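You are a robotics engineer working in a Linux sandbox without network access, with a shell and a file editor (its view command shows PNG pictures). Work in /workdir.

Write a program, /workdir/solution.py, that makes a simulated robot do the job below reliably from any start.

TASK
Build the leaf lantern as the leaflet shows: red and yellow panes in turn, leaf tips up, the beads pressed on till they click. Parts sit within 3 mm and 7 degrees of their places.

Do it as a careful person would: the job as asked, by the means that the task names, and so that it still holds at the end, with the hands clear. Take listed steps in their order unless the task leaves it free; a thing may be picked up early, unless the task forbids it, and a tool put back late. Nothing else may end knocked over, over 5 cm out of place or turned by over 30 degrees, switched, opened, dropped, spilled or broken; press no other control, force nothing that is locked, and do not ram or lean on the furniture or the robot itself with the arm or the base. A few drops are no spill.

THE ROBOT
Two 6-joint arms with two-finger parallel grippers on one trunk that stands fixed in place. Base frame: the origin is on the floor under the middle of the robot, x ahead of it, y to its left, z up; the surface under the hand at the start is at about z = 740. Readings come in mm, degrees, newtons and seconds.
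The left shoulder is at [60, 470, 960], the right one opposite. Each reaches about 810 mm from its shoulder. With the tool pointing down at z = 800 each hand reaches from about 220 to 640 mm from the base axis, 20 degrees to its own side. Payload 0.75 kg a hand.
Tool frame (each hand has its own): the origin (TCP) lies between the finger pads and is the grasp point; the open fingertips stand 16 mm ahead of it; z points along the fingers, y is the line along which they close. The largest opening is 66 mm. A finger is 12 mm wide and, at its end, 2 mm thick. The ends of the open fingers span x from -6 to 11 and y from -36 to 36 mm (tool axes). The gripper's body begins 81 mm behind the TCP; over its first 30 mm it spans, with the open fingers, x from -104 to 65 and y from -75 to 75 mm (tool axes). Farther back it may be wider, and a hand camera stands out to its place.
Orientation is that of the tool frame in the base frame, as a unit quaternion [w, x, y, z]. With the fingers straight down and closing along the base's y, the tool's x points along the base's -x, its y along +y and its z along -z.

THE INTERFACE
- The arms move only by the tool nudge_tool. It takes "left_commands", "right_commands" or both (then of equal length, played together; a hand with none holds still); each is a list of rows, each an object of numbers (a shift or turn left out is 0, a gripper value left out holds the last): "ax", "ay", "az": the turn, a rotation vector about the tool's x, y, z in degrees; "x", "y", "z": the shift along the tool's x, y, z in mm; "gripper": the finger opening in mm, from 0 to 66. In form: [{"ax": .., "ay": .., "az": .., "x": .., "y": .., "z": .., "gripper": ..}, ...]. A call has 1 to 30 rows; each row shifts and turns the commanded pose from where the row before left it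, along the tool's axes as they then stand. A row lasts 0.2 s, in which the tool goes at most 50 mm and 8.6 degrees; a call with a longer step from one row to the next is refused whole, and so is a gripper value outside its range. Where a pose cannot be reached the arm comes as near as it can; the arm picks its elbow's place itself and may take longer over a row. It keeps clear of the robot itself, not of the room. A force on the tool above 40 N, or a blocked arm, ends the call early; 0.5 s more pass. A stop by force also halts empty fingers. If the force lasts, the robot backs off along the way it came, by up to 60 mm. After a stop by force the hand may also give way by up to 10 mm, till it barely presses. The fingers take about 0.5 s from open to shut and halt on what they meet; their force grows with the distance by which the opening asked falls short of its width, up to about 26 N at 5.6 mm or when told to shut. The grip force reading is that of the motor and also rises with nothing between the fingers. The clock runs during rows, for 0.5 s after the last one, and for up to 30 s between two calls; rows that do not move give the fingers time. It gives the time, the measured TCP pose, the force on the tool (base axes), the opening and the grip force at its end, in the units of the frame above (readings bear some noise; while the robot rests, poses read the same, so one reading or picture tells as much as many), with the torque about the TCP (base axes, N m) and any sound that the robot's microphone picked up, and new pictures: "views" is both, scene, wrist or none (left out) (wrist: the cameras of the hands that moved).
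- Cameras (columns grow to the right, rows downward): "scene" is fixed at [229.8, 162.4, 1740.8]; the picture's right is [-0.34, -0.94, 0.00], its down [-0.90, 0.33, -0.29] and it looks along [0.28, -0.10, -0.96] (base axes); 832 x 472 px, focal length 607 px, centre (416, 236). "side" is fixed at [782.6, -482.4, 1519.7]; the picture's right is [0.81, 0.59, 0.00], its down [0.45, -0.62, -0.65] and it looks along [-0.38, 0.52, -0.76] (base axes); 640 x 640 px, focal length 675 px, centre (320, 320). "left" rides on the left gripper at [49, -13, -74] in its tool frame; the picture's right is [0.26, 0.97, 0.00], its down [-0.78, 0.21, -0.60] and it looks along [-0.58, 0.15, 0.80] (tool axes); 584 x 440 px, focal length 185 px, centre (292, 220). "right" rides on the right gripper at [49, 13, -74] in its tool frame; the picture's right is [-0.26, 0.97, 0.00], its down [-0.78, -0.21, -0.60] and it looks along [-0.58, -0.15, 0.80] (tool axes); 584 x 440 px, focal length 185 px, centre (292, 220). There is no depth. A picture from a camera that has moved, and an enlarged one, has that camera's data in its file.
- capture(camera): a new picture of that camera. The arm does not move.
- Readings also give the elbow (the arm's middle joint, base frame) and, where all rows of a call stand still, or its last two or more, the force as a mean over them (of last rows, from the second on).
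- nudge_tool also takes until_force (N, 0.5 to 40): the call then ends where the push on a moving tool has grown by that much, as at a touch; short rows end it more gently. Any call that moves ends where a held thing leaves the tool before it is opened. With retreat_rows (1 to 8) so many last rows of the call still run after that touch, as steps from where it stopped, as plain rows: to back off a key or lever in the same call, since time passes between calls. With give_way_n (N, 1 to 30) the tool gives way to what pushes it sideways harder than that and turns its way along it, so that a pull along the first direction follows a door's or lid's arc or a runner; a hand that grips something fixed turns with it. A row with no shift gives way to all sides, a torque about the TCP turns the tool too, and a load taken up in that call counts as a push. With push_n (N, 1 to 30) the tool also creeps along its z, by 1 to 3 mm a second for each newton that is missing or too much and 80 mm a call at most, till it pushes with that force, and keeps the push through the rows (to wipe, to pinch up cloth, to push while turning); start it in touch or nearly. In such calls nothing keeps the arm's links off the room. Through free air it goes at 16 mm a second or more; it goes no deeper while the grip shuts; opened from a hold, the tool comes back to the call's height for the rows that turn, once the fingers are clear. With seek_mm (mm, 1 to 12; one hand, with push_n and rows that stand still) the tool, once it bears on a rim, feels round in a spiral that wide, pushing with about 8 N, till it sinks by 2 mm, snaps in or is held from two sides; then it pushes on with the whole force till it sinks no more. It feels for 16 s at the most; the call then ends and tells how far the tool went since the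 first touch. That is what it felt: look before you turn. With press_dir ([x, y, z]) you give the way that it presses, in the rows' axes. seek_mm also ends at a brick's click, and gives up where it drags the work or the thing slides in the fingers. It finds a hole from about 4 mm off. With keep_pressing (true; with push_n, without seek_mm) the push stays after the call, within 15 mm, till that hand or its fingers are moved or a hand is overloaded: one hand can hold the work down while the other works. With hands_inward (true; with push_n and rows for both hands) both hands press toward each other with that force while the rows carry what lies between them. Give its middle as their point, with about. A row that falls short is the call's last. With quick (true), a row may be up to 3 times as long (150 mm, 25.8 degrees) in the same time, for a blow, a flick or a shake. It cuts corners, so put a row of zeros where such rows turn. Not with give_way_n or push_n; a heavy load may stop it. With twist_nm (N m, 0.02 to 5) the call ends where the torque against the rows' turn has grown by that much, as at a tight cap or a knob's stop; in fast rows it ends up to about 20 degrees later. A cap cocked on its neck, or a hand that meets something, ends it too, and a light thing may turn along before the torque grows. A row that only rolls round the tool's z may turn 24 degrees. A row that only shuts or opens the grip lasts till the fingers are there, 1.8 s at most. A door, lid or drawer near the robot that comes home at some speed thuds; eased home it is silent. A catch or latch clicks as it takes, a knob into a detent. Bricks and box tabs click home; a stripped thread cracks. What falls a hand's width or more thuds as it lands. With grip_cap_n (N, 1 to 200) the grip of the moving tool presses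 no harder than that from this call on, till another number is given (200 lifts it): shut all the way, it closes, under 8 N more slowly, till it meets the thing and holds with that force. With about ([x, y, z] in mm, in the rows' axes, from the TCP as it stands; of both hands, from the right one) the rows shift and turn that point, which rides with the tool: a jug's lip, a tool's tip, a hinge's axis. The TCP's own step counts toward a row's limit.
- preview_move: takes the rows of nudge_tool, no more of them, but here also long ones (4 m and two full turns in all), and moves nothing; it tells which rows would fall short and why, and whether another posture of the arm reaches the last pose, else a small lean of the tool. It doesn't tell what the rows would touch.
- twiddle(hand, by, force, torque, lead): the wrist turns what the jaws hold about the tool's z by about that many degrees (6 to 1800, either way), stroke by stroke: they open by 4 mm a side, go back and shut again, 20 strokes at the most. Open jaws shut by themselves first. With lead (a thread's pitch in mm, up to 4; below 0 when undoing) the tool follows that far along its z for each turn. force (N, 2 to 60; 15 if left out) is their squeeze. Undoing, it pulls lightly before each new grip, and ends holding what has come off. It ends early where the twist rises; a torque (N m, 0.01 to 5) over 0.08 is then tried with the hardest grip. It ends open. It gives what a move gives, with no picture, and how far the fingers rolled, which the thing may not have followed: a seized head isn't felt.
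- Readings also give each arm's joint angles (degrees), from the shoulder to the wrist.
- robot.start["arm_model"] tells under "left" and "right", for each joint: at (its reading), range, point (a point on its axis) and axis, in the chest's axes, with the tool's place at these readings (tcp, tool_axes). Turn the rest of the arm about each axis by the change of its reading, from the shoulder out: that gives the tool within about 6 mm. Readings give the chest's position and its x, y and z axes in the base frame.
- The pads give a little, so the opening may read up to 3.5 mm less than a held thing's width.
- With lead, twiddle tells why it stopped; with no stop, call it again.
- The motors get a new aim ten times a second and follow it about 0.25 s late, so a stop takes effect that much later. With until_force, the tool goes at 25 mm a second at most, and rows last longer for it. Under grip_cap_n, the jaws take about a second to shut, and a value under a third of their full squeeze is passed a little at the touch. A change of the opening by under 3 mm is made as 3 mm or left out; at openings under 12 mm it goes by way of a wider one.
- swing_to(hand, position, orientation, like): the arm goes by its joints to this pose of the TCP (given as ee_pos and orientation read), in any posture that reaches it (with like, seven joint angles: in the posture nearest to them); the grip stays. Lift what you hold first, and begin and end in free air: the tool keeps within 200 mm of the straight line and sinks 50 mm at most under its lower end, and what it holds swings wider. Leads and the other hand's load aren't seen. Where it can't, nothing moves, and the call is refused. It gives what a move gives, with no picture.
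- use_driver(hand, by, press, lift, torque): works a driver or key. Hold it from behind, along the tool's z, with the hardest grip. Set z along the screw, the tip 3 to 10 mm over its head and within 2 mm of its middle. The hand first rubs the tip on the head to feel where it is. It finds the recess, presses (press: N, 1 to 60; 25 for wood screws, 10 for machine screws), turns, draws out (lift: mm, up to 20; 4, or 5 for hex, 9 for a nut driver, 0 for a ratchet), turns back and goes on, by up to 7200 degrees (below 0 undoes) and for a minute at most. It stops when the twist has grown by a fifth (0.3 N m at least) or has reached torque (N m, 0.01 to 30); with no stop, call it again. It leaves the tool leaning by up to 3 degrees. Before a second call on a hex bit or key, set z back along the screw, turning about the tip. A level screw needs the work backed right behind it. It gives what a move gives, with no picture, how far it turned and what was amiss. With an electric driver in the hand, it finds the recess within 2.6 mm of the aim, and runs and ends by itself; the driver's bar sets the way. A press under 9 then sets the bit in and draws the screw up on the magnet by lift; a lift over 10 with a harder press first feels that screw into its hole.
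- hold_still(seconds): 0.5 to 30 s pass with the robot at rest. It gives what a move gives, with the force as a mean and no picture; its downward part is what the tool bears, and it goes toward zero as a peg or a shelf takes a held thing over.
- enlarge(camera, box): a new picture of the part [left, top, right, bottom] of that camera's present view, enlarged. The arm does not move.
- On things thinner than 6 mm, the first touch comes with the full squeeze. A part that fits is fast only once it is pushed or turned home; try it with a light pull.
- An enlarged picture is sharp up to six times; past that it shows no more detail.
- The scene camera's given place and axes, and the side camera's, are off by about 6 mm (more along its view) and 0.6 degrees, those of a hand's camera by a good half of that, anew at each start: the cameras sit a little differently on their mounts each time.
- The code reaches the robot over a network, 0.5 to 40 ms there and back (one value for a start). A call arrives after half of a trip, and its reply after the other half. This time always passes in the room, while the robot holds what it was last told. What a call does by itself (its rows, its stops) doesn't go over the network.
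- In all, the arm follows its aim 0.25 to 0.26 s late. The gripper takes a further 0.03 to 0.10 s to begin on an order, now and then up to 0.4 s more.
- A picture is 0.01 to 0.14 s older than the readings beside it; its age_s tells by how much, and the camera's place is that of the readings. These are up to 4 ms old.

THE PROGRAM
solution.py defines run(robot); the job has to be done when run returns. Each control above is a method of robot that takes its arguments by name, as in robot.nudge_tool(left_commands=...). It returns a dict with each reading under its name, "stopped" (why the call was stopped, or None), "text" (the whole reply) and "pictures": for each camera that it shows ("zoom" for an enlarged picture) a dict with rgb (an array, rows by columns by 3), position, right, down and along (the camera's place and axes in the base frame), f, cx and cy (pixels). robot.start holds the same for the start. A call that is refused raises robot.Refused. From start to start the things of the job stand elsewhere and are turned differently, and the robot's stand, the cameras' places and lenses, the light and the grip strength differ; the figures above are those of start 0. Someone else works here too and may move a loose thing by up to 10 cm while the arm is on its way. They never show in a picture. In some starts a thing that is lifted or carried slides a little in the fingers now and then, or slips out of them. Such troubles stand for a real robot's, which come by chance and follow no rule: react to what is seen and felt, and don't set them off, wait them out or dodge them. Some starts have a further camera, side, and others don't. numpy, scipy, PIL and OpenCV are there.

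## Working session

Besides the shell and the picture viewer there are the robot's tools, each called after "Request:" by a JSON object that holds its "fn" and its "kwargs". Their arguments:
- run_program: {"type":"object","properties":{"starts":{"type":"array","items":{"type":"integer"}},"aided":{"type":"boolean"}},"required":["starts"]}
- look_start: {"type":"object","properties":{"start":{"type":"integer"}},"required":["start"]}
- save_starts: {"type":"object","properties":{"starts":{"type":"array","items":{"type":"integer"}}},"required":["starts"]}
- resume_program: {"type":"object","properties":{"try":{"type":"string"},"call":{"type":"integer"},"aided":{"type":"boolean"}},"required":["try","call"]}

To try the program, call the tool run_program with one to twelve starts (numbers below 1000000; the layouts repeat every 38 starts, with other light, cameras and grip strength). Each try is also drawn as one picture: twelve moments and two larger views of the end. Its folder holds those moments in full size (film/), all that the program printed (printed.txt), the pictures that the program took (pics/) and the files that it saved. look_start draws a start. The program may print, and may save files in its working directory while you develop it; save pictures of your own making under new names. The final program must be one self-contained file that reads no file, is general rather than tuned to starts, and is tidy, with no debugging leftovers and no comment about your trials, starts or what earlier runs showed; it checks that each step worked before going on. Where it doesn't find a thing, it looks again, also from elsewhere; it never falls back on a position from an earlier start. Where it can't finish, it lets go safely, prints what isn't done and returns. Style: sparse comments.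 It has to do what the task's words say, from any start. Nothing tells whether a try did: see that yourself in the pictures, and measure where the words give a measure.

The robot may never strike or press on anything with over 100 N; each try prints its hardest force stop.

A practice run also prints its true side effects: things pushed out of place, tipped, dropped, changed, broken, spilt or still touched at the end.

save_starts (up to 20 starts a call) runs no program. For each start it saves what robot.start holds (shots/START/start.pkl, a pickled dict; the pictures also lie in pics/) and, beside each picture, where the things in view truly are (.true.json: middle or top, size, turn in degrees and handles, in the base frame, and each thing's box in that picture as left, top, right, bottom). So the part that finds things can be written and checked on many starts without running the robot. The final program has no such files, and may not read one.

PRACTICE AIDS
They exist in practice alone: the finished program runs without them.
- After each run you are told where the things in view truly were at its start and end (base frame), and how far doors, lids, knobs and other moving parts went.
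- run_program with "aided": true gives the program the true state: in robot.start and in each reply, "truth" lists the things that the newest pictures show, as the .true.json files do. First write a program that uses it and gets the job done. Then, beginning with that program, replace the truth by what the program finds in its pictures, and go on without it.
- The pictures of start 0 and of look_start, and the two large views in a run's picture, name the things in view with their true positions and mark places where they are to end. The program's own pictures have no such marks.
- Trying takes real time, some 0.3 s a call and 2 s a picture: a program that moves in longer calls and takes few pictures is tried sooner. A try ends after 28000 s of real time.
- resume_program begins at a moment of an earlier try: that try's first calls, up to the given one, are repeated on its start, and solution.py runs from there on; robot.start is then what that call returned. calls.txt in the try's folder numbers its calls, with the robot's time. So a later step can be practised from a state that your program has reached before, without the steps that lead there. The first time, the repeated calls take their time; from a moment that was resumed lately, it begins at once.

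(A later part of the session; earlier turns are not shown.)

Request:
{"fn": "run_program", "kwargs": {"starts": [38,53,46,49,85,83], "aided": true}}

```text
start 38: the program ran to its end; ended at 1249 s after 1091 calls; force stops 0; side effects: lantern bead5 is still touched; picture: runs/024_start38/film.png
truly, at the start (base frame, mm): lantern base middle [532.0, 90.0, 763.0], turned -90.0 degrees; electric tea light middle [388.0, 157.0, 768.0], turned -38.0 degrees; grooved post middle [542.0, 370.0, 809.0], turned -90.0 degrees; grooved post middle [542.0, 315.0, 809.0], turned -90.0 degrees; grooved post middle [542.0, 260.0, 809.0], turned -90.0 degrees; grooved post middle [622.0, 370.0, 809.0], turned -90.0 degrees; grooved post middle [622.0, 315.0, 809.0], turned -90.0 degrees; grooved post middle [622.0, 260.0, 809.0], turned -90.0 degrees; red leaf pane middle [513.0, -55.0, 793.0], turned -90.0 degrees; yellow leaf pane middle [618.0, -55.0, 793.0], turned -90.0 degrees; red leaf pane middle [513.0, -140.0, 793.0], turned -90.0 degrees; yellow leaf pane middle [618.0, -140.0, 793.0], turned -90.0 degrees; red leaf pane middle [513.0, -225.0, 793.0], turned -90.0 degrees; yellow leaf pane middle [618.0, -225.0, 793.0], turned -90.0 degrees; lantern roof middle [394.0, 308.0, 764.0], turned 81.0 degrees; wooden bead middle [578.0, -216.0, 757.0], turned 69.0 degrees
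truly, at the end (base frame, mm): lantern base middle [529.0, 91.0, 763.0], turned -90.0 degrees; electric tea light middle [529.0, 91.0, 791.0], turned 22.0 degrees; grooved post middle [476.0, 60.0, 824.0], turned -150.0 degrees; grooved post middle [529.0, 153.0, 824.0], turned -150.0 degrees; grooved post middle [475.0, 122.0, 824.0], turned -90.0 degrees; grooved post middle [583.0, 61.0, 824.0], turned -149.0 degrees; grooved post middle [530.0, 29.0, 824.0], turned -90.0 degrees; grooved post middle [583.0, 123.0, 824.0], turned -89.0 degrees; red leaf pane middle [476.0, 90.0, 822.0], turned -90.0 degrees; yellow leaf pane middle [503.0, 44.0, 822.0], turned -29.0 degrees; red leaf pane middle [555.0, 138.0, 822.0], turned -29.0 degrees; yellow leaf pane middle [583.0, 92.0, 822.0], turned 91.0 degrees; red leaf pane middle [557.0, 45.0, 822.0], turned -149.0 degrees; yellow leaf pane middle [502.0, 137.0, 822.0], turned -149.0 degrees; lantern roof middle [530.0, 91.0, 884.0], turned -29.0 degrees; wooden bead middle [476.0, 60.0, 882.0], turned 55.0 degrees
Stopped: the hands have no way to fit a bead.
While clearing the hands, the left arm was stopped.
While clearing the hands, the left arm was stopped.
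Not fitted: 2 x bead.

start 53: the program ran to its end; ended at 896 s after 752 calls; force stops 0; side effects: none; picture: runs/024_start53/film.png
truly, at the start (base frame, mm): lantern base middle [482.0, 190.0, 763.0], turned -90.0 degrees; electric tea light middle [334.0, 115.0, 768.0], turned 98.0 degrees; grooved post middle [492.0, 470.0, 809.0], turned -90.0 degrees; grooved post middle [492.0, 415.0, 809.0], turned -90.0 degrees; grooved post middle [492.0, 360.0, 809.0], turned -90.0 degrees; grooved post middle [572.0, 470.0, 809.0], turned -90.0 degrees; grooved post middle [572.0, 415.0, 809.0], turned -90.0 degrees; grooved post middle [572.0, 360.0, 809.0], turned -90.0 degrees; red leaf pane middle [463.0, 45.0, 793.0], turned -90.0 degrees; yellow leaf pane middle [568.0, 45.0, 793.0], turned -90.0 degrees; red leaf pane middle [463.0, -40.0, 793.0], turned -90.0 degrees; yellow leaf pane middle [568.0, -40.0, 793.0], turned -90.0 degrees; red leaf pane middle [463.0, -125.0, 793.0], turned -90.0 degrees; yellow leaf pane middle [568.0, -125.0, 793.0], turned -90.0 degrees; lantern roof middle [377.0, 410.0, 764.0], turned -90.0 degrees; wooden bead middle [430.0, -130.0, 757.0], turned 82.0 degrees
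truly, at the end (base frame, mm): lantern base middle [529.0, 225.0, 763.0], turned -88.0 degrees; electric tea light middle [530.0, 225.0, 791.0], turned 114.0 degrees; grooved post middle [582.0, 258.0, 824.0], turned -89.0 degrees; grooved post middle [531.0, 163.0, 824.0], turned -88.0 degrees; grooved post middle [476.0, 192.0, 824.0], turned -148.0 degrees; grooved post middle [584.0, 196.0, 824.0], turned -147.0 degrees; grooved post middle [474.0, 254.0, 824.0], turned -87.0 degrees; grooved post middle [527.0, 287.0, 824.0], turned -148.0 degrees; red leaf pane middle [555.0, 273.0, 822.0], turned -28.0 degrees; yellow leaf pane middle [583.0, 226.0, 822.0], turned -88.0 degrees; red leaf pane middle [558.0, 179.0, 822.0], turned 32.0 degrees; yellow leaf pane middle [504.0, 177.0, 822.0], turned -28.0 degrees; red leaf pane middle [476.0, 223.0, 822.0], turned -88.0 degrees; yellow leaf pane middle [501.0, 271.0, 822.0], turned 32.0 degrees; lantern roof middle [529.0, 225.0, 884.0], turned -88.0 degrees; wooden bead middle [430.0, -130.0, 757.0], turned 81.0 degrees
Stopped: the left hand finds no way there.
While clearing the hands, the left hand finds no way there.
While clearing the hands, the left hand finds no way there.
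Not fitted: 5 x bead.

start 46: the program ran to its end; ended at 1128 s after 1027 calls; force stops 0; side effects: lantern roof is still touched; lantern bead0 is still touched; picture: runs/024_start46/film.png
truly, at the start (base frame, mm): lantern base middle [532.0, -10.0, 763.0], turned -90.0 degrees; electric tea light middle [388.0, -106.0, 768.0], turned -16.0 degrees; grooved post middle [542.0, 270.0, 809.0], turned -90.0 degrees; grooved post middle [542.0, 215.0, 809.0], turned -90.0 degrees; grooved post middle [542.0, 160.0, 809.0], turned -90.0 degrees; grooved post middle [622.0, 270.0, 809.0], turned -90.0 degrees; grooved post middle [622.0, 215.0, 809.0], turned -90.0 degrees; grooved post middle [622.0, 160.0, 809.0], turned -90.0 degrees; red leaf pane middle [513.0, -155.0, 793.0], turned -90.0 degrees; yellow leaf pane middle [618.0, -155.0, 793.0], turned -90.0 degrees; red leaf pane middle [513.0, -240.0, 793.0], turned -90.0 degrees; yellow leaf pane middle [618.0, -240.0, 793.0], turned -90.0 degrees; red leaf pane middle [513.0, -325.0, 793.0], turned -90.0 degrees; yellow leaf pane middle [618.0, -325.0, 793.0], turned -90.0 degrees; lantern roof middle [397.0, 226.0, 764.0], turned -18.0 degrees; wooden bead middle [589.0, -228.0, 757.0], turned 91.0 degrees
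truly, at the end (base frame, mm): lantern base middle [530.0, -7.0, 763.0], turned -91.0 degrees; electric tea light middle [529.0, -7.0, 791.0], turned -2.0 degrees; grooved post middle [533.0, 57.0, 824.0], turned -151.0 degrees; grooved post middle [479.0, 27.0, 824.0], turned -91.0 degrees; grooved post middle [585.0, -38.0, 825.0], turned 89.0 degrees; grooved post middle [586.0, 24.0, 824.0], turned -92.0 degrees; grooved post middle [530.0, -67.0, 824.0], turned -91.0 degrees; grooved post middle [477.0, -35.0, 825.0], turned -31.0 degrees; red leaf pane middle [585.0, -7.0, 823.0], turned -91.0 degrees; yellow leaf pane middle [560.0, 41.0, 822.0], turned -32.0 degrees; red leaf pane middle [506.0, 42.0, 824.0], turned 28.0 degrees; yellow leaf pane middle [478.0, -4.0, 823.0], turned -92.0 degrees; red leaf pane middle [504.0, -51.0, 822.0], turned -31.0 degrees; yellow leaf pane middle [557.0, -52.0, 823.0], turned -152.0 degrees; lantern roof middle [533.0, -3.0, 885.0], turned 88.0 degrees; wooden bead middle [482.0, 31.0, 884.0], turned 86.0 degrees
Stopped: the hands have no way to fit a bead.
While clearing the hands, the right arm was stopped.
While clearing the hands, the right arm was stopped.
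Not fitted: 3 x bead.

start 49: the program ran to its end; ended at 721 s after 636 calls; force stops 0; side effects: none; picture: runs/024_start49/film.png
truly, at the start (base frame, mm): lantern base middle [482.0, 90.0, 763.0], turned -90.0 degrees; electric tea light middle [313.0, 61.0, 768.0], turned -109.0 degrees; grooved post middle [492.0, 370.0, 809.0], turned -90.0 degrees; grooved post middle [492.0, 315.0, 809.0], turned -90.0 degrees; grooved post middle [492.0, 260.0, 809.0], turned -90.0 degrees; grooved post middle [572.0, 370.0, 809.0], turned -90.0 degrees; grooved post middle [572.0, 315.0, 809.0], turned -90.0 degrees; grooved post middle [572.0, 260.0, 809.0], turned -90.0 degrees; red leaf pane middle [463.0, -55.0, 793.0], turned -90.0 degrees; yellow leaf pane middle [568.0, -55.0, 793.0], turned -90.0 degrees; red leaf pane middle [463.0, -140.0, 793.0], turned -90.0 degrees; yellow leaf pane middle [568.0, -140.0, 793.0], turned -90.0 degrees; red leaf pane middle [463.0, -225.0, 793.0], turned -90.0 degrees; yellow leaf pane middle [568.0, -225.0, 793.0], turned -90.0 degrees; lantern roof middle [337.0, 263.0, 764.0], turned 177.0 degrees; wooden bead middle [259.0, -150.0, 748.0], turned -15.0 degrees
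truly, at the end (base frame, mm): lantern base middle [483.0, 89.0, 763.0], turned -90.0 degrees; electric tea light middle [483.0, 88.0, 791.0], turned -94.0 degrees; grooved post middle [483.0, 150.0, 824.0], turned -150.0 degrees; grooved post middle [429.0, 58.0, 824.0], turned -150.0 degrees; grooved post middle [430.0, 120.0, 824.0], turned -91.0 degrees; grooved post middle [537.0, 58.0, 824.0], turned -151.0 degrees; grooved post middle [537.0, 120.0, 824.0], turned -89.0 degrees; grooved post middle [483.0, 27.0, 824.0], turned -89.0 degrees; red leaf pane middle [537.0, 89.0, 822.0], turned -90.0 degrees; yellow leaf pane middle [430.0, 89.0, 822.0], turned -90.0 degrees; red leaf pane middle [456.0, 42.0, 822.0], turned -29.0 degrees; yellow leaf pane middle [510.0, 135.0, 822.0], turned -30.0 degrees; red leaf pane middle [457.0, 135.0, 822.0], turned -151.0 degrees; yellow leaf pane middle [510.0, 42.0, 822.0], turned -150.0 degrees; lantern roof middle [483.0, 89.0, 883.0], turned 150.0 degrees; wooden bead middle [259.0, -150.0, 748.0], turned -15.0 degrees
Stopped: the hands have no way to fit a bead.
While clearing the hands, the left arm was stopped.
Not fitted: 6 x bead.

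start 85: the program ran to its end; ended at 961 s after 840 calls; force stops 0; side effects: none; picture: runs/024_start85/film.png
truly, at the start (base frame, mm): lantern base middle [432.0, 40.0, 763.0], turned -90.0 degrees; electric tea light middle [282.0, 116.0, 768.0], turned 119.0 degrees; grooved post middle [442.0, 320.0, 809.0], turned -90.0 degrees; grooved post middle [442.0, 265.0, 809.0], turned -90.0 degrees; grooved post middle [442.0, 210.0, 809.0], turned -90.0 degrees; grooved post middle [522.0, 320.0, 809.0], turned -90.0 degrees; grooved post middle [522.0, 265.0, 809.0], turned -90.0 degrees; grooved post middle [522.0, 210.0, 809.0], turned -90.0 degrees; red leaf pane middle [413.0, -105.0, 793.0], turned -90.0 degrees; yellow leaf pane middle [518.0, -105.0, 793.0], turned -90.0 degrees; red leaf pane middle [413.0, -190.0, 793.0], turned -90.0 degrees; yellow leaf pane middle [518.0, -190.0, 793.0], turned -90.0 degrees; red leaf pane middle [413.0, -275.0, 793.0], turned -90.0 degrees; yellow leaf pane middle [518.0, -275.0, 793.0], turned -90.0 degrees; lantern roof middle [327.0, 260.0, 764.0], turned -90.0 degrees; wooden bead middle [457.0, -169.0, 757.0], turned -44.0 degrees
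truly, at the end (base frame, mm): lantern base middle [432.0, 40.0, 763.0], turned -90.0 degrees; electric tea light middle [433.0, 40.0, 791.0], turned 134.0 degrees; grooved post middle [432.0, 102.0, 824.0], turned -150.0 degrees; grooved post middle [378.0, 71.0, 824.0], turned -90.0 degrees; grooved post middle [486.0, 71.0, 824.0], turned -90.0 degrees; grooved post middle [486.0, 9.0, 824.0], turned -150.0 degrees; grooved post middle [378.0, 9.0, 824.0], turned -150.0 degrees; grooved post middle [432.0, -22.0, 824.0], turned -90.0 degrees; red leaf pane middle [378.0, 40.0, 822.0], turned -90.0 degrees; yellow leaf pane middle [405.0, 86.0, 822.0], turned -150.0 degrees; red leaf pane middle [459.0, -6.0, 822.0], turned -150.0 degrees; yellow leaf pane middle [406.0, -7.0, 822.0], turned -30.0 degrees; red leaf pane middle [459.0, 87.0, 822.0], turned 150.0 degrees; yellow leaf pane middle [486.0, 40.0, 822.0], turned -90.0 degrees; lantern roof middle [432.0, 40.0, 883.0], turned -90.0 degrees; wooden bead middle [378.0, 9.0, 882.0], turned -17.0 degrees
The lantern is built.

start 83: the program ran to its end; ended at 1263 s after 1065 calls; force stops 0; side effects: none; picture: runs/024_start83/film.png
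truly, at the start (base frame, mm): lantern base middle [482.0, 90.0, 763.0], turned -90.0 degrees; electric tea light middle [341.0, 177.0, 768.0], turned -138.0 degrees; grooved post middle [492.0, 370.0, 809.0], turned -90.0 degrees; grooved post middle [492.0, 315.0, 809.0], turned -90.0 degrees; grooved post middle [492.0, 260.0, 809.0], turned -90.0 degrees; grooved post middle [572.0, 370.0, 809.0], turned -90.0 degrees; grooved post middle [572.0, 315.0, 809.0], turned -90.0 degrees; grooved post middle [572.0, 260.0, 809.0], turned -90.0 degrees; red leaf pane middle [463.0, -55.0, 793.0], turned -90.0 degrees; yellow leaf pane middle [568.0, -55.0, 793.0], turned -90.0 degrees; red leaf pane middle [463.0, -140.0, 793.0], turned -90.0 degrees; yellow leaf pane middle [568.0, -140.0, 793.0], turned -90.0 degrees; red leaf pane middle [463.0, -225.0, 793.0], turned -90.0 degrees; yellow leaf pane middle [568.0, -225.0, 793.0], turned -90.0 degrees; lantern roof middle [330.0, 343.0, 764.0], turned -89.0 degrees; wooden bead middle [323.0, -315.0, 748.0], turned 18.0 degrees
truly, at the end (base frame, mm): lantern base middle [481.0, 90.0, 763.0], turned -90.0 degrees; electric tea light middle [482.0, 90.0, 791.0], turned -138.0 degrees; grooved post middle [481.0, 152.0, 824.0], turned -150.0 degrees; grooved post middle [428.0, 59.0, 824.0], turned -150.0 degrees; grooved post middle [427.0, 121.0, 824.0], turned -89.0 degrees; grooved post middle [535.0, 59.0, 824.0], turned -151.0 degrees; grooved post middle [535.0, 122.0, 824.0], turned -90.0 degrees; grooved post middle [482.0, 28.0, 824.0], turned -90.0 degrees; red leaf pane middle [535.0, 90.0, 822.0], turned -90.0 degrees; yellow leaf pane middle [427.0, 89.0, 822.0], turned -90.0 degrees; red leaf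 pane middle [455.0, 43.0, 822.0], turned -30.0 degrees; yellow leaf pane middle [508.0, 137.0, 822.0], turned -29.0 degrees; red leaf pane middle [454.0, 137.0, 822.0], turned -150.0 degrees; yellow leaf pane middle [508.0, 44.0, 822.0], turned -150.0 degrees; lantern roof middle [482.0, 90.0, 883.0], turned -90.0 degrees; wooden bead middle [428.0, 121.0, 882.0], turned -28.0 degrees
The lantern is built.
```

```bash
cd /workdir; ls; wc -l src/*.py; for s in 38 46 49 53; do echo "=== $s"; grep -E '^(tea|post|pane|roof|bead) |TROUBLE|!!|Stopped|search|examine|press' runs/024_start$s/log.txt | tail -n 30 | cut -c1-220; done
```

```text
__pycache__
a.txt
b.txt
build.py
dev.py
lib.py
mont.py
pics
plot.py
runs
shots
show.py
solution.py
src
src_bak1
start0
sub.py
summ.py
t1.py
t10.py
t11.py
t12.py
t13.py
t14.py
t15.py
t2.py
t3.py
t4.py
t5.py
t6.py
t7.py
t8.py
t9.py
t_fit.py
t_fr.py
t_g2.py
t_g3.py
t_g4.py
t_grid.py
t_hand.py
t_rect.py
    92 src/a_geom.py
   201 src/b_view.py
   441 src/c_arm.py
   218 src/d_shapes.py
   138 src/e_sight.py
   145 src/f_bench.py
   222 src/g_plan.py
    82 src/h_moves.py
   543 src/i_job.py
    15 src/z_main.py
  2097 total
=== 38
bead 3 from [ 566.1  -205.88    0.  ] 3.3 [('take', 'r', ((0, 0, 7.9), 0, 30), 0), ('fit', 'r', ((0, 0, 7.9), 0, 30), 0)]
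bead 3 from [ 565.8  -205.6    15.47] 1.6 [('fit', 'r', ((0, 0, 7.9), 0, 30), 1)]
  press 1 [-0.4   0.32  0.62] [5.86 6.62 6.66] []
  press 3 [-0.28  0.03  0.41] [ 2.95  3.44 10.17] []
  press 5 [-1.44 -1.41 -0.41] [-2.69 -3.56 10.45] []
  press 8 [-2.28 -2.74 -1.21] [ 0.58  0.21 12.14] []
  press 11 [-1.98 -1.71 -1.9 ] [-4.17 -5.6  14.59] []
  !! None heard: snap
  press 15 [-1.03 -2.41 -2.76] [-4.34 -6.26 17.78] ['heard: snap']
bead 1 from [ 524.14 -150.99   -0.  ] 7.1 [('take', 'r', ((0, 0, 7.9), 0, 0), 0), ('rest', 'r', ((0, 0, 7.9), 0, 0), 0), ('take', 'l', ((0, 0, 7.9), 0, 0), 0), ('fit', 'l', ((0, 0, 7.9), 0, 0), 0)]
  examine [ 524.2  -150.76    7.9 ] 0 0.49 0.48
bead 1 from [ 524.2  -150.76    0.  ] 7.1 [('take', 'r', ((0, 0, 7.9), 0, 0), 0), ('rest', 'r', ((0, 0, 7.9), 0, 0), 0), ('take', 'l', ((0, 0, 7.9), 0, 0), 0), ('fit', 'l', ((0, 0, 7.9), 0, 0), 0)]
bead 1 from [ 524.34 -149.65   15.09] 6.8 [('rest', 'r', ((0, 0, 7.9), 0, 0), 1), ('take', 'l', ((0, 0, 7.9), 0, 0), 0), ('fit', 'l', ((0, 0, 7.9), 0, 0), 0)]
bead 1 from [373.01  12.02   0.  ] 1.1 [('take', 'l', ((0, 0, 7.9), 0, 0), 0), ('fit', 'l', ((0, 0, 7.9), 0, 0), 0)]
  examine [373.11  12.3    7.9 ] 0 0.54 0.49
bead 1 from [373.11  12.3    0.  ] 1.0 [('take', 'l', ((0, 0, 7.9), 0, 0), 0), ('fit', 'l', ((0, 0, 7.9), 0, 0), 0)]
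bead 1 from [373.85  10.96  19.09] 0.8 [('fit', 'l', ((0, 0, 7.9), 0, 0), 1)]
  press 1 [ 0.41 -0.07  1.77] [ 4.31 -2.77  1.21] []
  press 3 [-0.64  0.17  0.79] [-1.31  1.65  5.8 ] []
  press 5 [-0.43  0.06  0.49] [ 0.57 -0.21 10.08] []
  press 8 [-0.    0.27 -0.53] [ 0.59 -0.75 12.29] []
  press 11 [-1.91  1.24 -4.75] [-3.95  3.14 11.4 ] []
  press 15 [-0.93  0.26 -4.94] [-5.03  3.55 14.98] []
  press 20 [-0.69  0.06 -5.04] [-1.79  1.38 19.8 ] []
  TROUBLE a bead does not click
bead 1 from [517.36 162.15 142.36] 2.7 [('fit', 'l', ((0, 0, 7.9), 0, 0), 1)]
  TROUBLE the bead does not go in
Stopped: the hands have no way to fit a bead.
  !! stopped in row 4 (left hand): the force on the tool changed by as much as was asked; the commanded pose now lies on the row's line, as far along as the tool got stopped in row 4 (left hand): the force on the tool ch
  !! stopped in row 3 (left hand): the force on the tool changed by as much as was asked; the commanded pose now lies on the row's line, as far along as the tool got stopped in row 3 (left hand): the force on the tool ch
=== 46
  press 5 [-0.87 -1.23 -0.39] [-0.62 -0.77 11.19] []
  !! None heard: snap
  press 8 [-1.78 -1.46 -1.12] [ 4.42  2.29 11.81] ['heard: snap']
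bead 1 from [ 384.58 -405.43   -9.  ] 4.6 [('take', 'r', ((0, 0, 7.9), 0, 45), 0), ('fit', 'r', ((0, 0, 7.9), 0, 45), 0)]
  examine [ 384.33 -405.31   -1.1 ] 90 0.63 0.21
bead 1 from [ 472.35 -216.69    0.  ] 4.7 [('take', 'r', ((0, 0, 7.9), 0, 45), 0), ('fit', 'r', ((0, 0, 7.9), 0, 45), 0)]
  examine [ 472.1  -216.61    7.9 ] 0 0.49 0.51
bead 1 from [ 535.17 -267.68    0.  ] 4.7 [('take', 'r', ((0, 0, 7.9), 0, 45), 0), ('fit', 'r', ((0, 0, 7.9), 0, 45), 0)]
  examine [ 535.27 -267.66    7.9 ] 0 0.51 0.49
bead 1 from [ 472.1  -216.61    0.  ] 4.7 [('take', 'r', ((0, 0, 7.9), 0, 45), 0), ('fit', 'r', ((0, 0, 7.9), 0, 45), 0)]
bead 1 from [ 471.71 -216.94   14.99] 2.6 [('fit', 'r', ((0, 0, 7.9), 0, 45), 1)]
  press 1 [-0.75 -0.31  1.73] [-0.62 -0.87  0.45] []
  press 3 [-0.29 -1.4   1.12] [-2.83 -3.62  5.72] []
  press 5 [-0.61 -1.38  0.8 ] [-2.25 -3.51  9.69] []
  !! None heard: snap
  press 8 [-1.09 -1.88 -0.13] [-1.55 -2.26 12.83] ['heard: snap']
bead 2 from [ 576.85 -217.34    0.  ] 3.2 [('take', 'r', ((0, 0, 7.9), 0, 30), 0), ('fit', 'r', ((0, 0, 7.9), 0, 30), 0)]
  examine [ 573.9  -215.63   11.69] 0 0.08 0.43
  TROUBLE the bead is not where it was
  search bead []
bead 2 from [ 567.86 -159.16    0.  ] 3.2 [('take', 'r', ((0, 0, 7.9), 0, 30), 0), ('fit', 'r', ((0, 0, 7.9), 0, 30), 0)]
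  examine [ 567.63 -158.96    7.9 ] 0 0.54 0.5
bead 2 from [ 567.63 -158.96    0.  ] 3.2 [('take', 'r', ((0, 0, 7.9), 0, 30), 0), ('fit', 'r', ((0, 0, 7.9), 0, 30), 0)]
bead 2 from [ 567.08 -160.28   13.98] 2.0 [('fit', 'r', ((0, 0, 7.9), 0, 30), 1)]
  !! None heard: snap
  TROUBLE the bead does not go in
Stopped: the hands have no way to fit a bead.
  !! stopped in row 5 (right hand): the force on the tool changed by as much as was asked; the commanded pose now lies on the row's line, as far along as the tool got heard: pop, pop | stopped in row 5 (right hand): the 
  !! None heard: snap
  !! stopped in row 3 (right hand): the force on the tool changed by as much as was asked; the commanded pose now lies on the row's line, as far along as the tool got heard: pop | stopped in row 3 (right hand): the force
=== 49
post 5 from [561.27 380.99  20.2 ] 0.8 [('fit', 'l', ((0, 0, 85), 30, 15), 1)]
post 0 from [560.25 325.34   1.  ] 0.6 [('take', 'l', ((0, 0, 85), 30, 15), 0), ('fit', 'l', ((0, 0, 85), 30, 15), 0)]
post 0 from [561.43 324.9   20.69] 0.5 [('fit', 'l', ((0, 0, 85), 30, 15), 1)]
post 4 from [560.29 270.2    1.  ] 0.7 [('take', 'l', ((0, 0, 85), 90, 15), 0), ('fit', 'l', ((0, 0, 85), 90, 15), 0)]
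post 4 from [560.5  270.03  22.03] 0.5 [('fit', 'l', ((0, 0, 85), 90, 15), 1)]
post 1 from [480.23 380.44   1.  ] 0.2 [('take', 'l', ((0, 0, 85), 30, 0), 0), ('fit', 'l', ((0, 0, 85), 30, 0), 0)]
post 1 from [480.48 380.67  20.37] 0.2 [('fit', 'l', ((0, 0, 85), 30, 0), 1)]
post 2 from [480.16 270.19   1.  ] 0.2 [('take', 'l', ((0, 0, 85), 90, 0), 0), ('fit', 'l', ((0, 0, 85), 90, 0), 0)]
post 2 from [481.43 269.66  21.78] 0.1 [('fit', 'l', ((0, 0, 85), 90, 0), 1)]
post 3 from [480.18 325.33   1.  ] 0.2 [('take', 'l', ((0, 0, 85), 30, 0), 0), ('fit', 'l', ((0, 0, 85), 30, 0), 0)]
post 3 from [481.57 324.82  21.72] 0.1 [('fit', 'l', ((0, 0, 85), 30, 0), 1)]
pane 4 from [ 555.33 -215.02    0.02] 19.0 [('take', 'r', ((0, 0, 76), 90, 42), 0), ('fit', 'r', ((0, 0, 76), 90, 42), 0)]
pane 4 from [ 557.4  -213.98   20.15] 3.1 [('fit', 'r', ((0, 0, 76), 90, 42), 1)]
pane 5 from [449.91 -44.72   0.03] 15.5 [('take', 'l', ((0, 0, 76), 90, 30), 0), ('fit', 'l', ((0, 0, 76), 90, 30), 0)]
pane 5 from [450.46 -43.44  19.27] 2.8 [('fit', 'l', ((0, 0, 76), 90, 30), 1)]
pane 3 from [ 449.97 -129.78    0.03] 11.5 [('take', 'r', ((0, 0, 77), 0, 30), 0), ('fit', 'r', ((0, 0, 77), 0, 30), 0)]
pane 3 from [ 450.83 -131.15   20.41] 4.4 [('fit', 'r', ((0, 0, 77), 0, 30), 1)]
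pane 0 from [ 555.11 -129.9     0.03] 14.6 [('take', 'r', ((0, 0, 77), 0, 62), 0), ('fit', 'r', ((0, 0, 77), 0, 62), 0)]
pane 0 from [ 554.07 -129.06   19.86] 7.4 [('fit', 'r', ((0, 0, 77), 0, 62), 1)]
pane 1 from [ 449.76 -214.8     0.03] 6.4 [('take', 'r', ((0, -14, 74), 90, 52), 0), ('fit', 'r', ((0, -14, 74), 90, 52), 0)]
pane 1 from [ 450.12 -215.52   19.82] 4.5 [('fit', 'r', ((0, -14, 74), 90, 52), 1)]
pane 2 from [555.28 -44.63   0.02] 5.4 [('take', 'r', ((0, -14, 74), 90, 42), 0), ('fit', 'r', ((0, -14, 74), 90, 42), 0)]
pane 2 from [555.11 -44.73  19.7 ] 4.1 [('fit', 'r', ((0, -14, 74), 90, 42), 1)]
roof 0 from [325.22 273.38   0.  ] 0.6 [('take', 'l', ((0, 0, 26.5), 30, 0), 0), ('fit', 'l', ((0, 0, 26.5), 30, 0), 0)]
roof 0 from [326.63 274.17  15.74] 0.6 [('fit', 'l', ((0, 0, 26.5), 30, 0), 1)]
bead 5 from [325.18 -59.62  -0.  ] 2.2 [('take', 'l', ((0, 0, 7.9), 0, 15), 0), ('fit', 'l', ((0, 0, 7.9), 0, 15), 0)]
  examine [325.18 -59.63   7.9 ] 0 0.54 0.49
bead 5 from [325.18 -59.63   0.  ] 2.2 [('take', 'l', ((0, 0, 7.9), 0, 15), 0), ('fit', 'l', ((0, 0, 7.9), 0, 15), 0)]
Stopped: the hands have no way to fit a bead.
  !! stopped in row 5 (left hand): the force on the tool changed by as much as was asked; the commanded pose now lies on the row's line, as far along as the tool got stopped in row 5 (left hand): the force on the tool ch
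=== 53
  TROUBLE the left hand finds no way there
bead 0 from [479.37 -69.69   0.  ] 5.0 [('take', 'l', ((0, 0, 7.9), 0, 45), 0), ('fit', 'l', ((0, 0, 7.9), 0, 45), 0)]
  TROUBLE the left hand finds no way there
bead 0 from [479.37 -69.69   0.  ] 5.0 [('take', 'l', ((0, 0, 7.9), 0, 45), 0), ('fit', 'l', ((0, 0, 7.9), 0, 45), 0)]
  TROUBLE the left hand finds no way there
bead 0 from [479.37 -69.69   0.  ] 5.0 [('take', 'l', ((0, 0, 7.9), 0, 45), 0), ('fit', 'l', ((0, 0, 7.9), 0, 45), 0)]
  TROUBLE the left hand finds no way there
bead 0 from [479.37 -69.69   0.  ] 5.0 [('take', 'l', ((0, 0, 7.9), 0, 45), 0), ('fit', 'l', ((0, 0, 7.9), 0, 45), 0)]
  TROUBLE the left hand finds no way there
bead 0 from [479.37 -69.69   0.  ] 5.0 [('take', 'l', ((0, 0, 7.9), 0, 45), 0), ('fit', 'l', ((0, 0, 7.9), 0, 45), 0)]
  TROUBLE the left hand finds no way there
bead 0 from [479.37 -69.69   0.  ] 5.0 [('take', 'l', ((0, 0, 7.9), 0, 45), 0), ('fit', 'l', ((0, 0, 7.9), 0, 45), 0)]
  TROUBLE the left hand finds no way there
bead 0 from [479.37 -69.69   0.  ] 5.0 [('take', 'l', ((0, 0, 7.9), 0, 45), 0), ('fit', 'l', ((0, 0, 7.9), 0, 45), 0)]
  TROUBLE the left hand finds no way there
bead 0 from [479.37 -69.69   0.  ] 5.0 [('take', 'l', ((0, 0, 7.9), 0, 45), 0), ('fit', 'l', ((0, 0, 7.9), 0, 45), 0)]
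  TROUBLE the left hand finds no way there
bead 0 from [479.37 -69.69   0.  ] 5.0 [('take', 'l', ((0, 0, 7.9), 0, 45), 0), ('fit', 'l', ((0, 0, 7.9), 0, 45), 0)]
  TROUBLE the left hand finds no way there
bead 0 from [479.37 -69.69   0.  ] 5.0 [('take', 'l', ((0, 0, 7.9), 0, 45), 0), ('fit', 'l', ((0, 0, 7.9), 0, 45), 0)]
  TROUBLE the left hand finds no way there
bead 0 from [479.37 -69.69   0.  ] 5.0 [('take', 'l', ((0, 0, 7.9), 0, 45), 0), ('fit', 'l', ((0, 0, 7.9), 0, 45), 0)]
  TROUBLE the left hand finds no way there
bead 0 from [479.37 -69.69   0.  ] 5.0 [('take', 'l', ((0, 0, 7.9), 0, 45), 0), ('fit', 'l', ((0, 0, 7.9), 0, 45), 0)]
  TROUBLE the left hand finds no way there
bead 0 from [479.37 -69.69   0.  ] 5.0 [('take', 'l', ((0, 0, 7.9), 0, 45), 0), ('fit', 'l', ((0, 0, 7.9), 0, 45), 0)]
  TROUBLE the left hand finds no way there
bead 0 from [479.37 -69.69   0.  ] 5.0 [('take', 'l', ((0, 0, 7.9), 0, 45), 0), ('fit', 'l', ((0, 0, 7.9), 0, 45), 0)]
  TROUBLE the left hand finds no way there
Stopped: the left hand finds no way there.
```

```bash
cd /workdir; cat src/a_geom.py src/b_view.py
```

```text
import collections
import copy
import functools
import heapq
import itertools
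import math

import cv2
import numpy as np
from scipy import ndimage
from scipy.linalg import block_diag
from scipy.spatial import ConvexHull, cKDTree
from scipy.spatial.transform import Rotation

cv2.setNumThreads(1)
RAD = math.pi / 180
EX, EY, EZ = np.eye(3)


# ---------------------------------------------------------------- geometry

def unit(v):
    v = np.asarray(v, float)
    return v / np.linalg.norm(v, axis=-1, keepdims=True)


def rot(vec):
    return cv2.Rodrigues(np.asarray(vec, float).reshape(3, 1))[0]


def rotvec(R):
    return Rotation.from_matrix(R[:3, :3]).as_rotvec()


def frame(R=None, p=(0, 0, 0)):
    T = np.eye(4)
    if R is not None:
        T[:3, :3] = R
    T[:3, 3] = p
    return T


def shift(x=0.0, y=0.0, z=0.0):
    return frame(None, (x, y, z))


def turn(axis, degrees):
    return frame(rot(np.asarray(axis, float) * degrees * RAD))


def raised(T, dz):
    return shift(z=dz) @ T


def inv(T):
    R = T[:3, :3].T
    return frame(R, -R @ T[:3, 3])


def apply(T, pts):
    return np.asarray(pts, float) @ T[:3, :3].T + T[:3, 3]


def nudged(T, d):
    """T shifted by d[:3] and turned by d[3:] about its own origin, in outer axes."""
    return frame(rot(d[3:]) @ T[:3, :3], T[:3, 3] + d[:3])


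def gap(A, B):
    """The d for which nudged(A, d) is B."""
    return np.r_[B[:3, 3] - A[:3, 3], rotvec(B[:3, :3] @ A[:3, :3].T)]


def heading(T):
    return math.degrees(math.atan2(T[1, 0], T[0, 0]))


def lean(T):
    return math.degrees(math.acos(min(1.0, max(-1.0, T[2, 2]))))


def wrap(a, period=360.0):
    return (a + period / 2) % period - period / 2


def upright(p, yaw=0.0):
    return shift(*p) @ turn(EZ, yaw)


def ring(radius, z=0.0, n=6, phase=0.0):
    a = (phase + np.arange(n) * 360.0 / n) * RAD
    return np.c_[radius * np.cos(a), radius * np.sin(a), np.full(n, float(z))]


# ---------------------------------------------------------------- pictures

def soft(x, low, high):
    return np.clip((x - low) / (high - low), 0, 1)


def tones(rgb):
    """Logarithms of red over green, green over blue, and brightness."""
    r, g, b = np.moveaxis(rgb.astype(np.float32) + 4, -1, 0)
    return np.stack([np.log(r / g), np.log(g / b), np.log((r + g + b) / 3)], -1)


TINTS = {
    "green": lambda r, y, v: soft(r, -.08, -.2) * soft(y, -.08, .02),
    "wood": lambda r, y, v: soft(v, .1, .45) * soft(r, -.18, -.05) * soft(r, .42, .28) * soft(y, .9, .6),
    "white": lambda r, y, v: soft(v, .2, .55) * soft(r, -.2, -.1) * soft(y + r, .24, .12),
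    "brown": lambda r, y, v: soft(v, .3, -.1) * soft(r, .03, .16) * soft(r, .9, .65) * soft(y, 1, .7),
    "black": lambda r, y, v: soft(v, -.3, -.8) * soft(r, .4, .2),
    "any": lambda r, y, v: 0 * v + 0.6,
    "dark": lambda r, y, v: soft(v, -.2, -.8),
    "orange": lambda r, y, v: soft(v, -.85, -.5) * soft(r, .22, .36) * soft(y, .17, .32) * soft(y, 1.7, 1.3),
    "red": lambda r, y, v: soft(r, .45, .7) * soft(y - r, -.1, -.3) * soft(v, -1.3, -.9),
    "yellow": lambda r, y, v: soft(y - r, .5, .9) * soft(v, -.9, -.5),
}


def is_green(rgb):
    r, g, b = cv2.split(cv2.GaussianBlur(rgb, (0, 0), 1.2).astype(np.float32) + 2)
    return (g > 1.16 * r) & (g > 0.98 * b) & (g < 1.6 * b) & (g > 22)


class View:
    """A picture with its camera's pose T (x right, y down, z along the view)."""

    def __init__(self, pic):
        self.rgb = np.asarray(pic["rgb"])
        self.smooth = cv2.GaussianBlur(self.rgb, (0, 0), 0.7)
        self.f, self.c = float(pic["f"]), np.array([pic["cx"], pic["cy"]], float) - 0.5
        u, _, vt = np.linalg.svd(np.c_[pic["right"], pic["down"], pic["along"]])
        self.T = self.told = frame(u @ vt, pic["position"])
        self.size = np.array(self.rgb.shape[1::-1])
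        self.tone, self.free = np.array([0, 0, 4.6]), True

    def balance(self, tone):
        """Take the colour cast and the exposure from the mat, if enough of it shows."""
        mat = self.smooth[::3, ::3][is_green(self.rgb)[::3, ::3]]
        self.tone = tone if len(mat) < 800 else (np.median(tones(mat), 0) - (-0.4, 0.13, 0)) * (0.6, 0.6, 1)

    def mask(self, solids):
        """Leave out the parts of the picture that these bodies cover."""
        px = np.stack(np.meshgrid(np.arange(2, self.size[0], 4), np.arange(2, self.size[1], 4)), -1)
        far, hidden = apply(self.T, 900 * self.rays(px.reshape(-1, 2))), False
        for solid, T in solids:
            hidden = hidden | solid.hides(apply(inv(T), self.T[:3, 3]), apply(inv(T), far), 1.2)
        self.free = self.free & ~hidden.reshape(px.shape[:2])

    def local(self, pts):
        return (np.asarray(pts, float) - self.T[:3, 3]) @ self.T[:3, :3]

    def project(self, pts):
        p = self.local(pts)
        return self.f * p[..., :2] / np.maximum(p[..., 2:], 1e-3) + self.c

    def rays(self, px):
        px = np.asarray(px, float)
        return np.concatenate([(px - self.c) / self.f, np.ones(px.shape[:-1] + (1,))], -1)

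    def shows(self, px):
        at = np.clip(px, 3, self.size - 5)
        cell = (at // 4).astype(int)
        return (at == px).all(-1) & self.free[cell[..., 1], cell[..., 0]]

    def colours(self, px):
        px = np.clip(px, 0, self.size - 1).astype(np.float32)
        return cv2.remap(self.smooth, px[..., 0], px[..., 1], cv2.INTER_LINEAR)

    def tint(self, name, rgb):
        return TINTS[name](*np.moveaxis(tones(rgb) - self.tone.astype(np.float32), -1, 0))


def grid_ridges(view):
    """Points on the mat's printed lines: their places, directions and contrasts."""
    mask = cv2.erode(is_green(view.rgb).astype(np.uint8), np.ones((5, 5), np.uint8))
    g = np.log(view.rgb.astype(np.float32).sum(2) + 12)
    g = cv2.GaussianBlur(g, (0, 0), 1.0)
    d1, d2, mid = np.array([-0.5, 0, 0.5]), np.array([1.0, -2, 1]), np.array([0.0, 1, 0])
    gx, gy, xx, yy, xy = (cv2.sepFilter2D(g, -1, a, b) for a, b in
                          ((d1, mid), (mid, d1), (d2, mid), (mid, d2), (d1, d1)))
    root = np.sqrt((xx - yy) ** 2 / 4 + xy ** 2)
    strong, weak = root - (xx + yy) / 2, root + (xx + yy) / 2
    v, u = np.nonzero((mask > 0) & (strong > 0.012) & (np.abs(weak) < 0.35 * strong))
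    a = 0.5 * np.arctan2(2 * xy[v, u], (xx - yy)[v, u]) + math.pi / 2
    n = np.c_[np.cos(a), np.sin(a)]
    t = (gx[v, u] * n[:, 0] + gy[v, u] * n[:, 1]) / strong[v, u]
    keep = np.abs(t) < 0.55
    return (np.c_[u, v] + t[:, None] * n)[keep], a[keep] + math.pi / 2, strong[v, u][keep]


def line_planes(view, px, angle):
    """Normals of the planes through the camera and lines of the picture."""
    return unit(np.cross(view.rays(px), np.c_[np.cos(angle), np.sin(angle), np.zeros(len(px))]))


def grid_turn(view, px, angle, R):
    """The camera's orientation from long straight runs of the grid's lines."""
    some = slice(None, None, 1 + len(px) // 500)
    at, along = px[some].copy(), angle[some].copy()
    near = cKDTree(px).query(at, min(len(px), 300))[1]
    for length, width in ((5, 1.2), (9, 0.9), (15, 0.7), (25, 0.6), (40, 0.5)):
        cos, sin = np.cos(along)[:, None], np.sin(along)[:, None]
        dx, dy = np.moveaxis(px[near] - at[:, None], -1, 0)
        s, t = dx * cos + dy * sin, dy * cos - dx * sin
        w = (np.abs(s) < length) * np.exp(-0.5 * (t / width) ** 2) * (np.abs(np.sin(angle[near] - along[:, None])) < 0.3)
        count = w.sum(1) + 1e-6
        s0, t0 = (w * s).sum(1) / count, (w * t).sum(1) / count
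        spread = (w * (s - s0[:, None]) ** 2).sum(1) + 1
        slope = (w * (s - s0[:, None]) * t).sum(1) / spread
        at += (t0 - slope * s0)[:, None] * np.c_[-sin, cos]
        along += np.arctan(slope)
    planes = line_planes(view, at, along)
    for scale in (0.15, 0.1, 0.06, 0.04, 0.02, 0.015, 0.01, 0.01):
        n = planes @ R.T
        axis = (np.abs(n[:, 0]) > np.abs(n[:, 1])).astype(int)
        e, J = n[np.arange(len(n)), axis], np.cross(n, np.eye(3)[axis])
        w = spread * (count > 12) / (1 + (e / scale) ** 2) ** 2
        R = rot(np.linalg.solve((J.T * w) @ J + np.eye(3), -(J.T * w) @ e)) @ R
    return R


def fit_grid(view, rays, strength, axis, R, p, centre, stages):
    """Fit the camera to the nearest grid lines, first round centre and then ever wider."""
    rows, R0 = np.arange(len(rays)), R
    for reach, scale in stages:
        d = rays @ R.T
        hit = d * (-p[2] / d[:, 2:])
        at = (hit + p)[rows, axis]
        e = wrap(at, 10)
        grad = np.eye(3)[axis] - np.outer(d[rows, axis] / d[:, 2], EZ)
        J = np.c_[grad, np.cross(hit, grad)]
        coarse = np.linalg.norm(grad, axis=1) * (hit @ R[:, 2]) / view.f
        w = np.minimum(strength, 0.06) / 0.06 * (coarse < 2.0) / coarse ** 2
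        w *= np.exp(-0.5 * np.sum(((hit + p)[:, :2] - centre) ** 2, 1) / reach ** 2)
        w /= (1 + (e / (scale * np.maximum(coarse, 0.8))) ** 2) ** 2
        hold = np.r_[1e-3, 1e-3, 1e-3, [3 / RAD ** 2] * 3]
        H = (J.T * w) @ J + np.diag(hold)
        step = np.linalg.solve(H, -(J.T * w) @ e - hold * np.r_[0, 0, 0, rotvec(R @ R0.T)])
        p, R = p + step[:3], rot(step[3:]) @ R
    sharp = coarse < 2.0
    fits = sharp & (np.abs(e) < 0.6 * np.maximum(coarse, 0.7))
    share = min(fits[axis == k].sum() / (sharp[axis == k].sum() + 15) for k in (0, 1))
    return share, frame(R, p), np.linalg.inv(H), fits, at, coarse


def grid_pose(view, guess, lost):
    """The camera's pose over the mat (the plane z = 0, bold lines at multiples of 50) and its covariance."""
    px, angle, strength = grid_ridges(view)
    if len(px) < 300:
        return None
    R, p = guess[:3, :3], guess[:3, 3]
    if lost:
        R = grid_turn(view, px, angle, R)
    rays, n = view.rays(px), np.abs(line_planes(view, px, angle) @ R.T)
    down = -(unit(rays) @ R.T)[:, 2]
    coarse = p[2] / np.maximum(down, 1e-3) ** 1.5 / view.f / np.linalg.norm(rays, axis=1) ** 1.5
    keep = (down > 0.2) & (coarse < 2.4) & (n[:, :2].min(1) < 0.2)
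    rays, strength, coarse, axis = rays[keep], strength[keep], coarse[keep], (n[keep, 0] < n[keep, 1]).astype(int)
    if min((axis == 0).sum(), (axis == 1).sum()) < 100:
        return None

    # Seeds: patches of the mat, and the heights at which their lines fall in step with a 10 mm pitch.
    d = rays @ R.T
    spot = -d[:, :2] / d[:, 2:]
    slope = spot[np.arange(len(spot)), axis]
    heights = p[2] + (np.arange(-30, 30.1, 0.5) if lost else np.arange(-2, 2.1, 0.5))
    some = slice(None, None, 1 + len(spot) // 1500)
    waves = np.exp(2j * math.pi / 10 * np.outer(heights, slope[some]))
    seeds = []
    for centre in spot[np.argsort(coarse)[:len(spot) * 2 // 3:len(spot) // 18]]:
        near = np.exp(-0.5 * np.sum((spot[some] - centre) ** 2, 1) * (p[2] / (35 if lost else 80)) ** 2)
        sums = np.stack([waves @ (near * (axis[some] == k)) for k in (0, 1)], 1)
        best = np.argmax(np.abs(sums).prod(1))
        at = p[:2] + wrap(-np.angle(sums[best]) * 10 / (2 * math.pi) - p[:2], 10)
        seeds.append((np.abs(sums[best]).prod(), np.r_[at, heights[best]], at + centre * heights[best]))
    stages = [(30, 1.5), (40, 1.2), (55, 1), (75, 1), (100, 1), (150, .8), (300, .6), (900, .4), (900, .4), (900, .3)]
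    for _, start, centre in sorted(seeds, key=lambda s: -s[0])[:7:2]:
        share, T, cov, fits, at, coarse = fit_grid(view, rays, strength, axis, R, start, centre, stages[0 if lost else 4:])
        if share > 0.78:
            break
    else:
        return None
    for k in (0, 1):
        pitch = 10
        if lost:
            m = fits & (axis == k)
            line, level = np.round(at[m] / 10).astype(int) % 5, strength[m] * coarse[m]
            T[k, 3] -= 10 * np.argmax([np.median(level[line == i]) if (line == i).sum() > 8 else 0 for i in range(5)])
            pitch = 50
        T[k, 3] = guess[k, 3] + wrap(T[k, 3] - guess[k, 3], pitch)
    return T, cov
```

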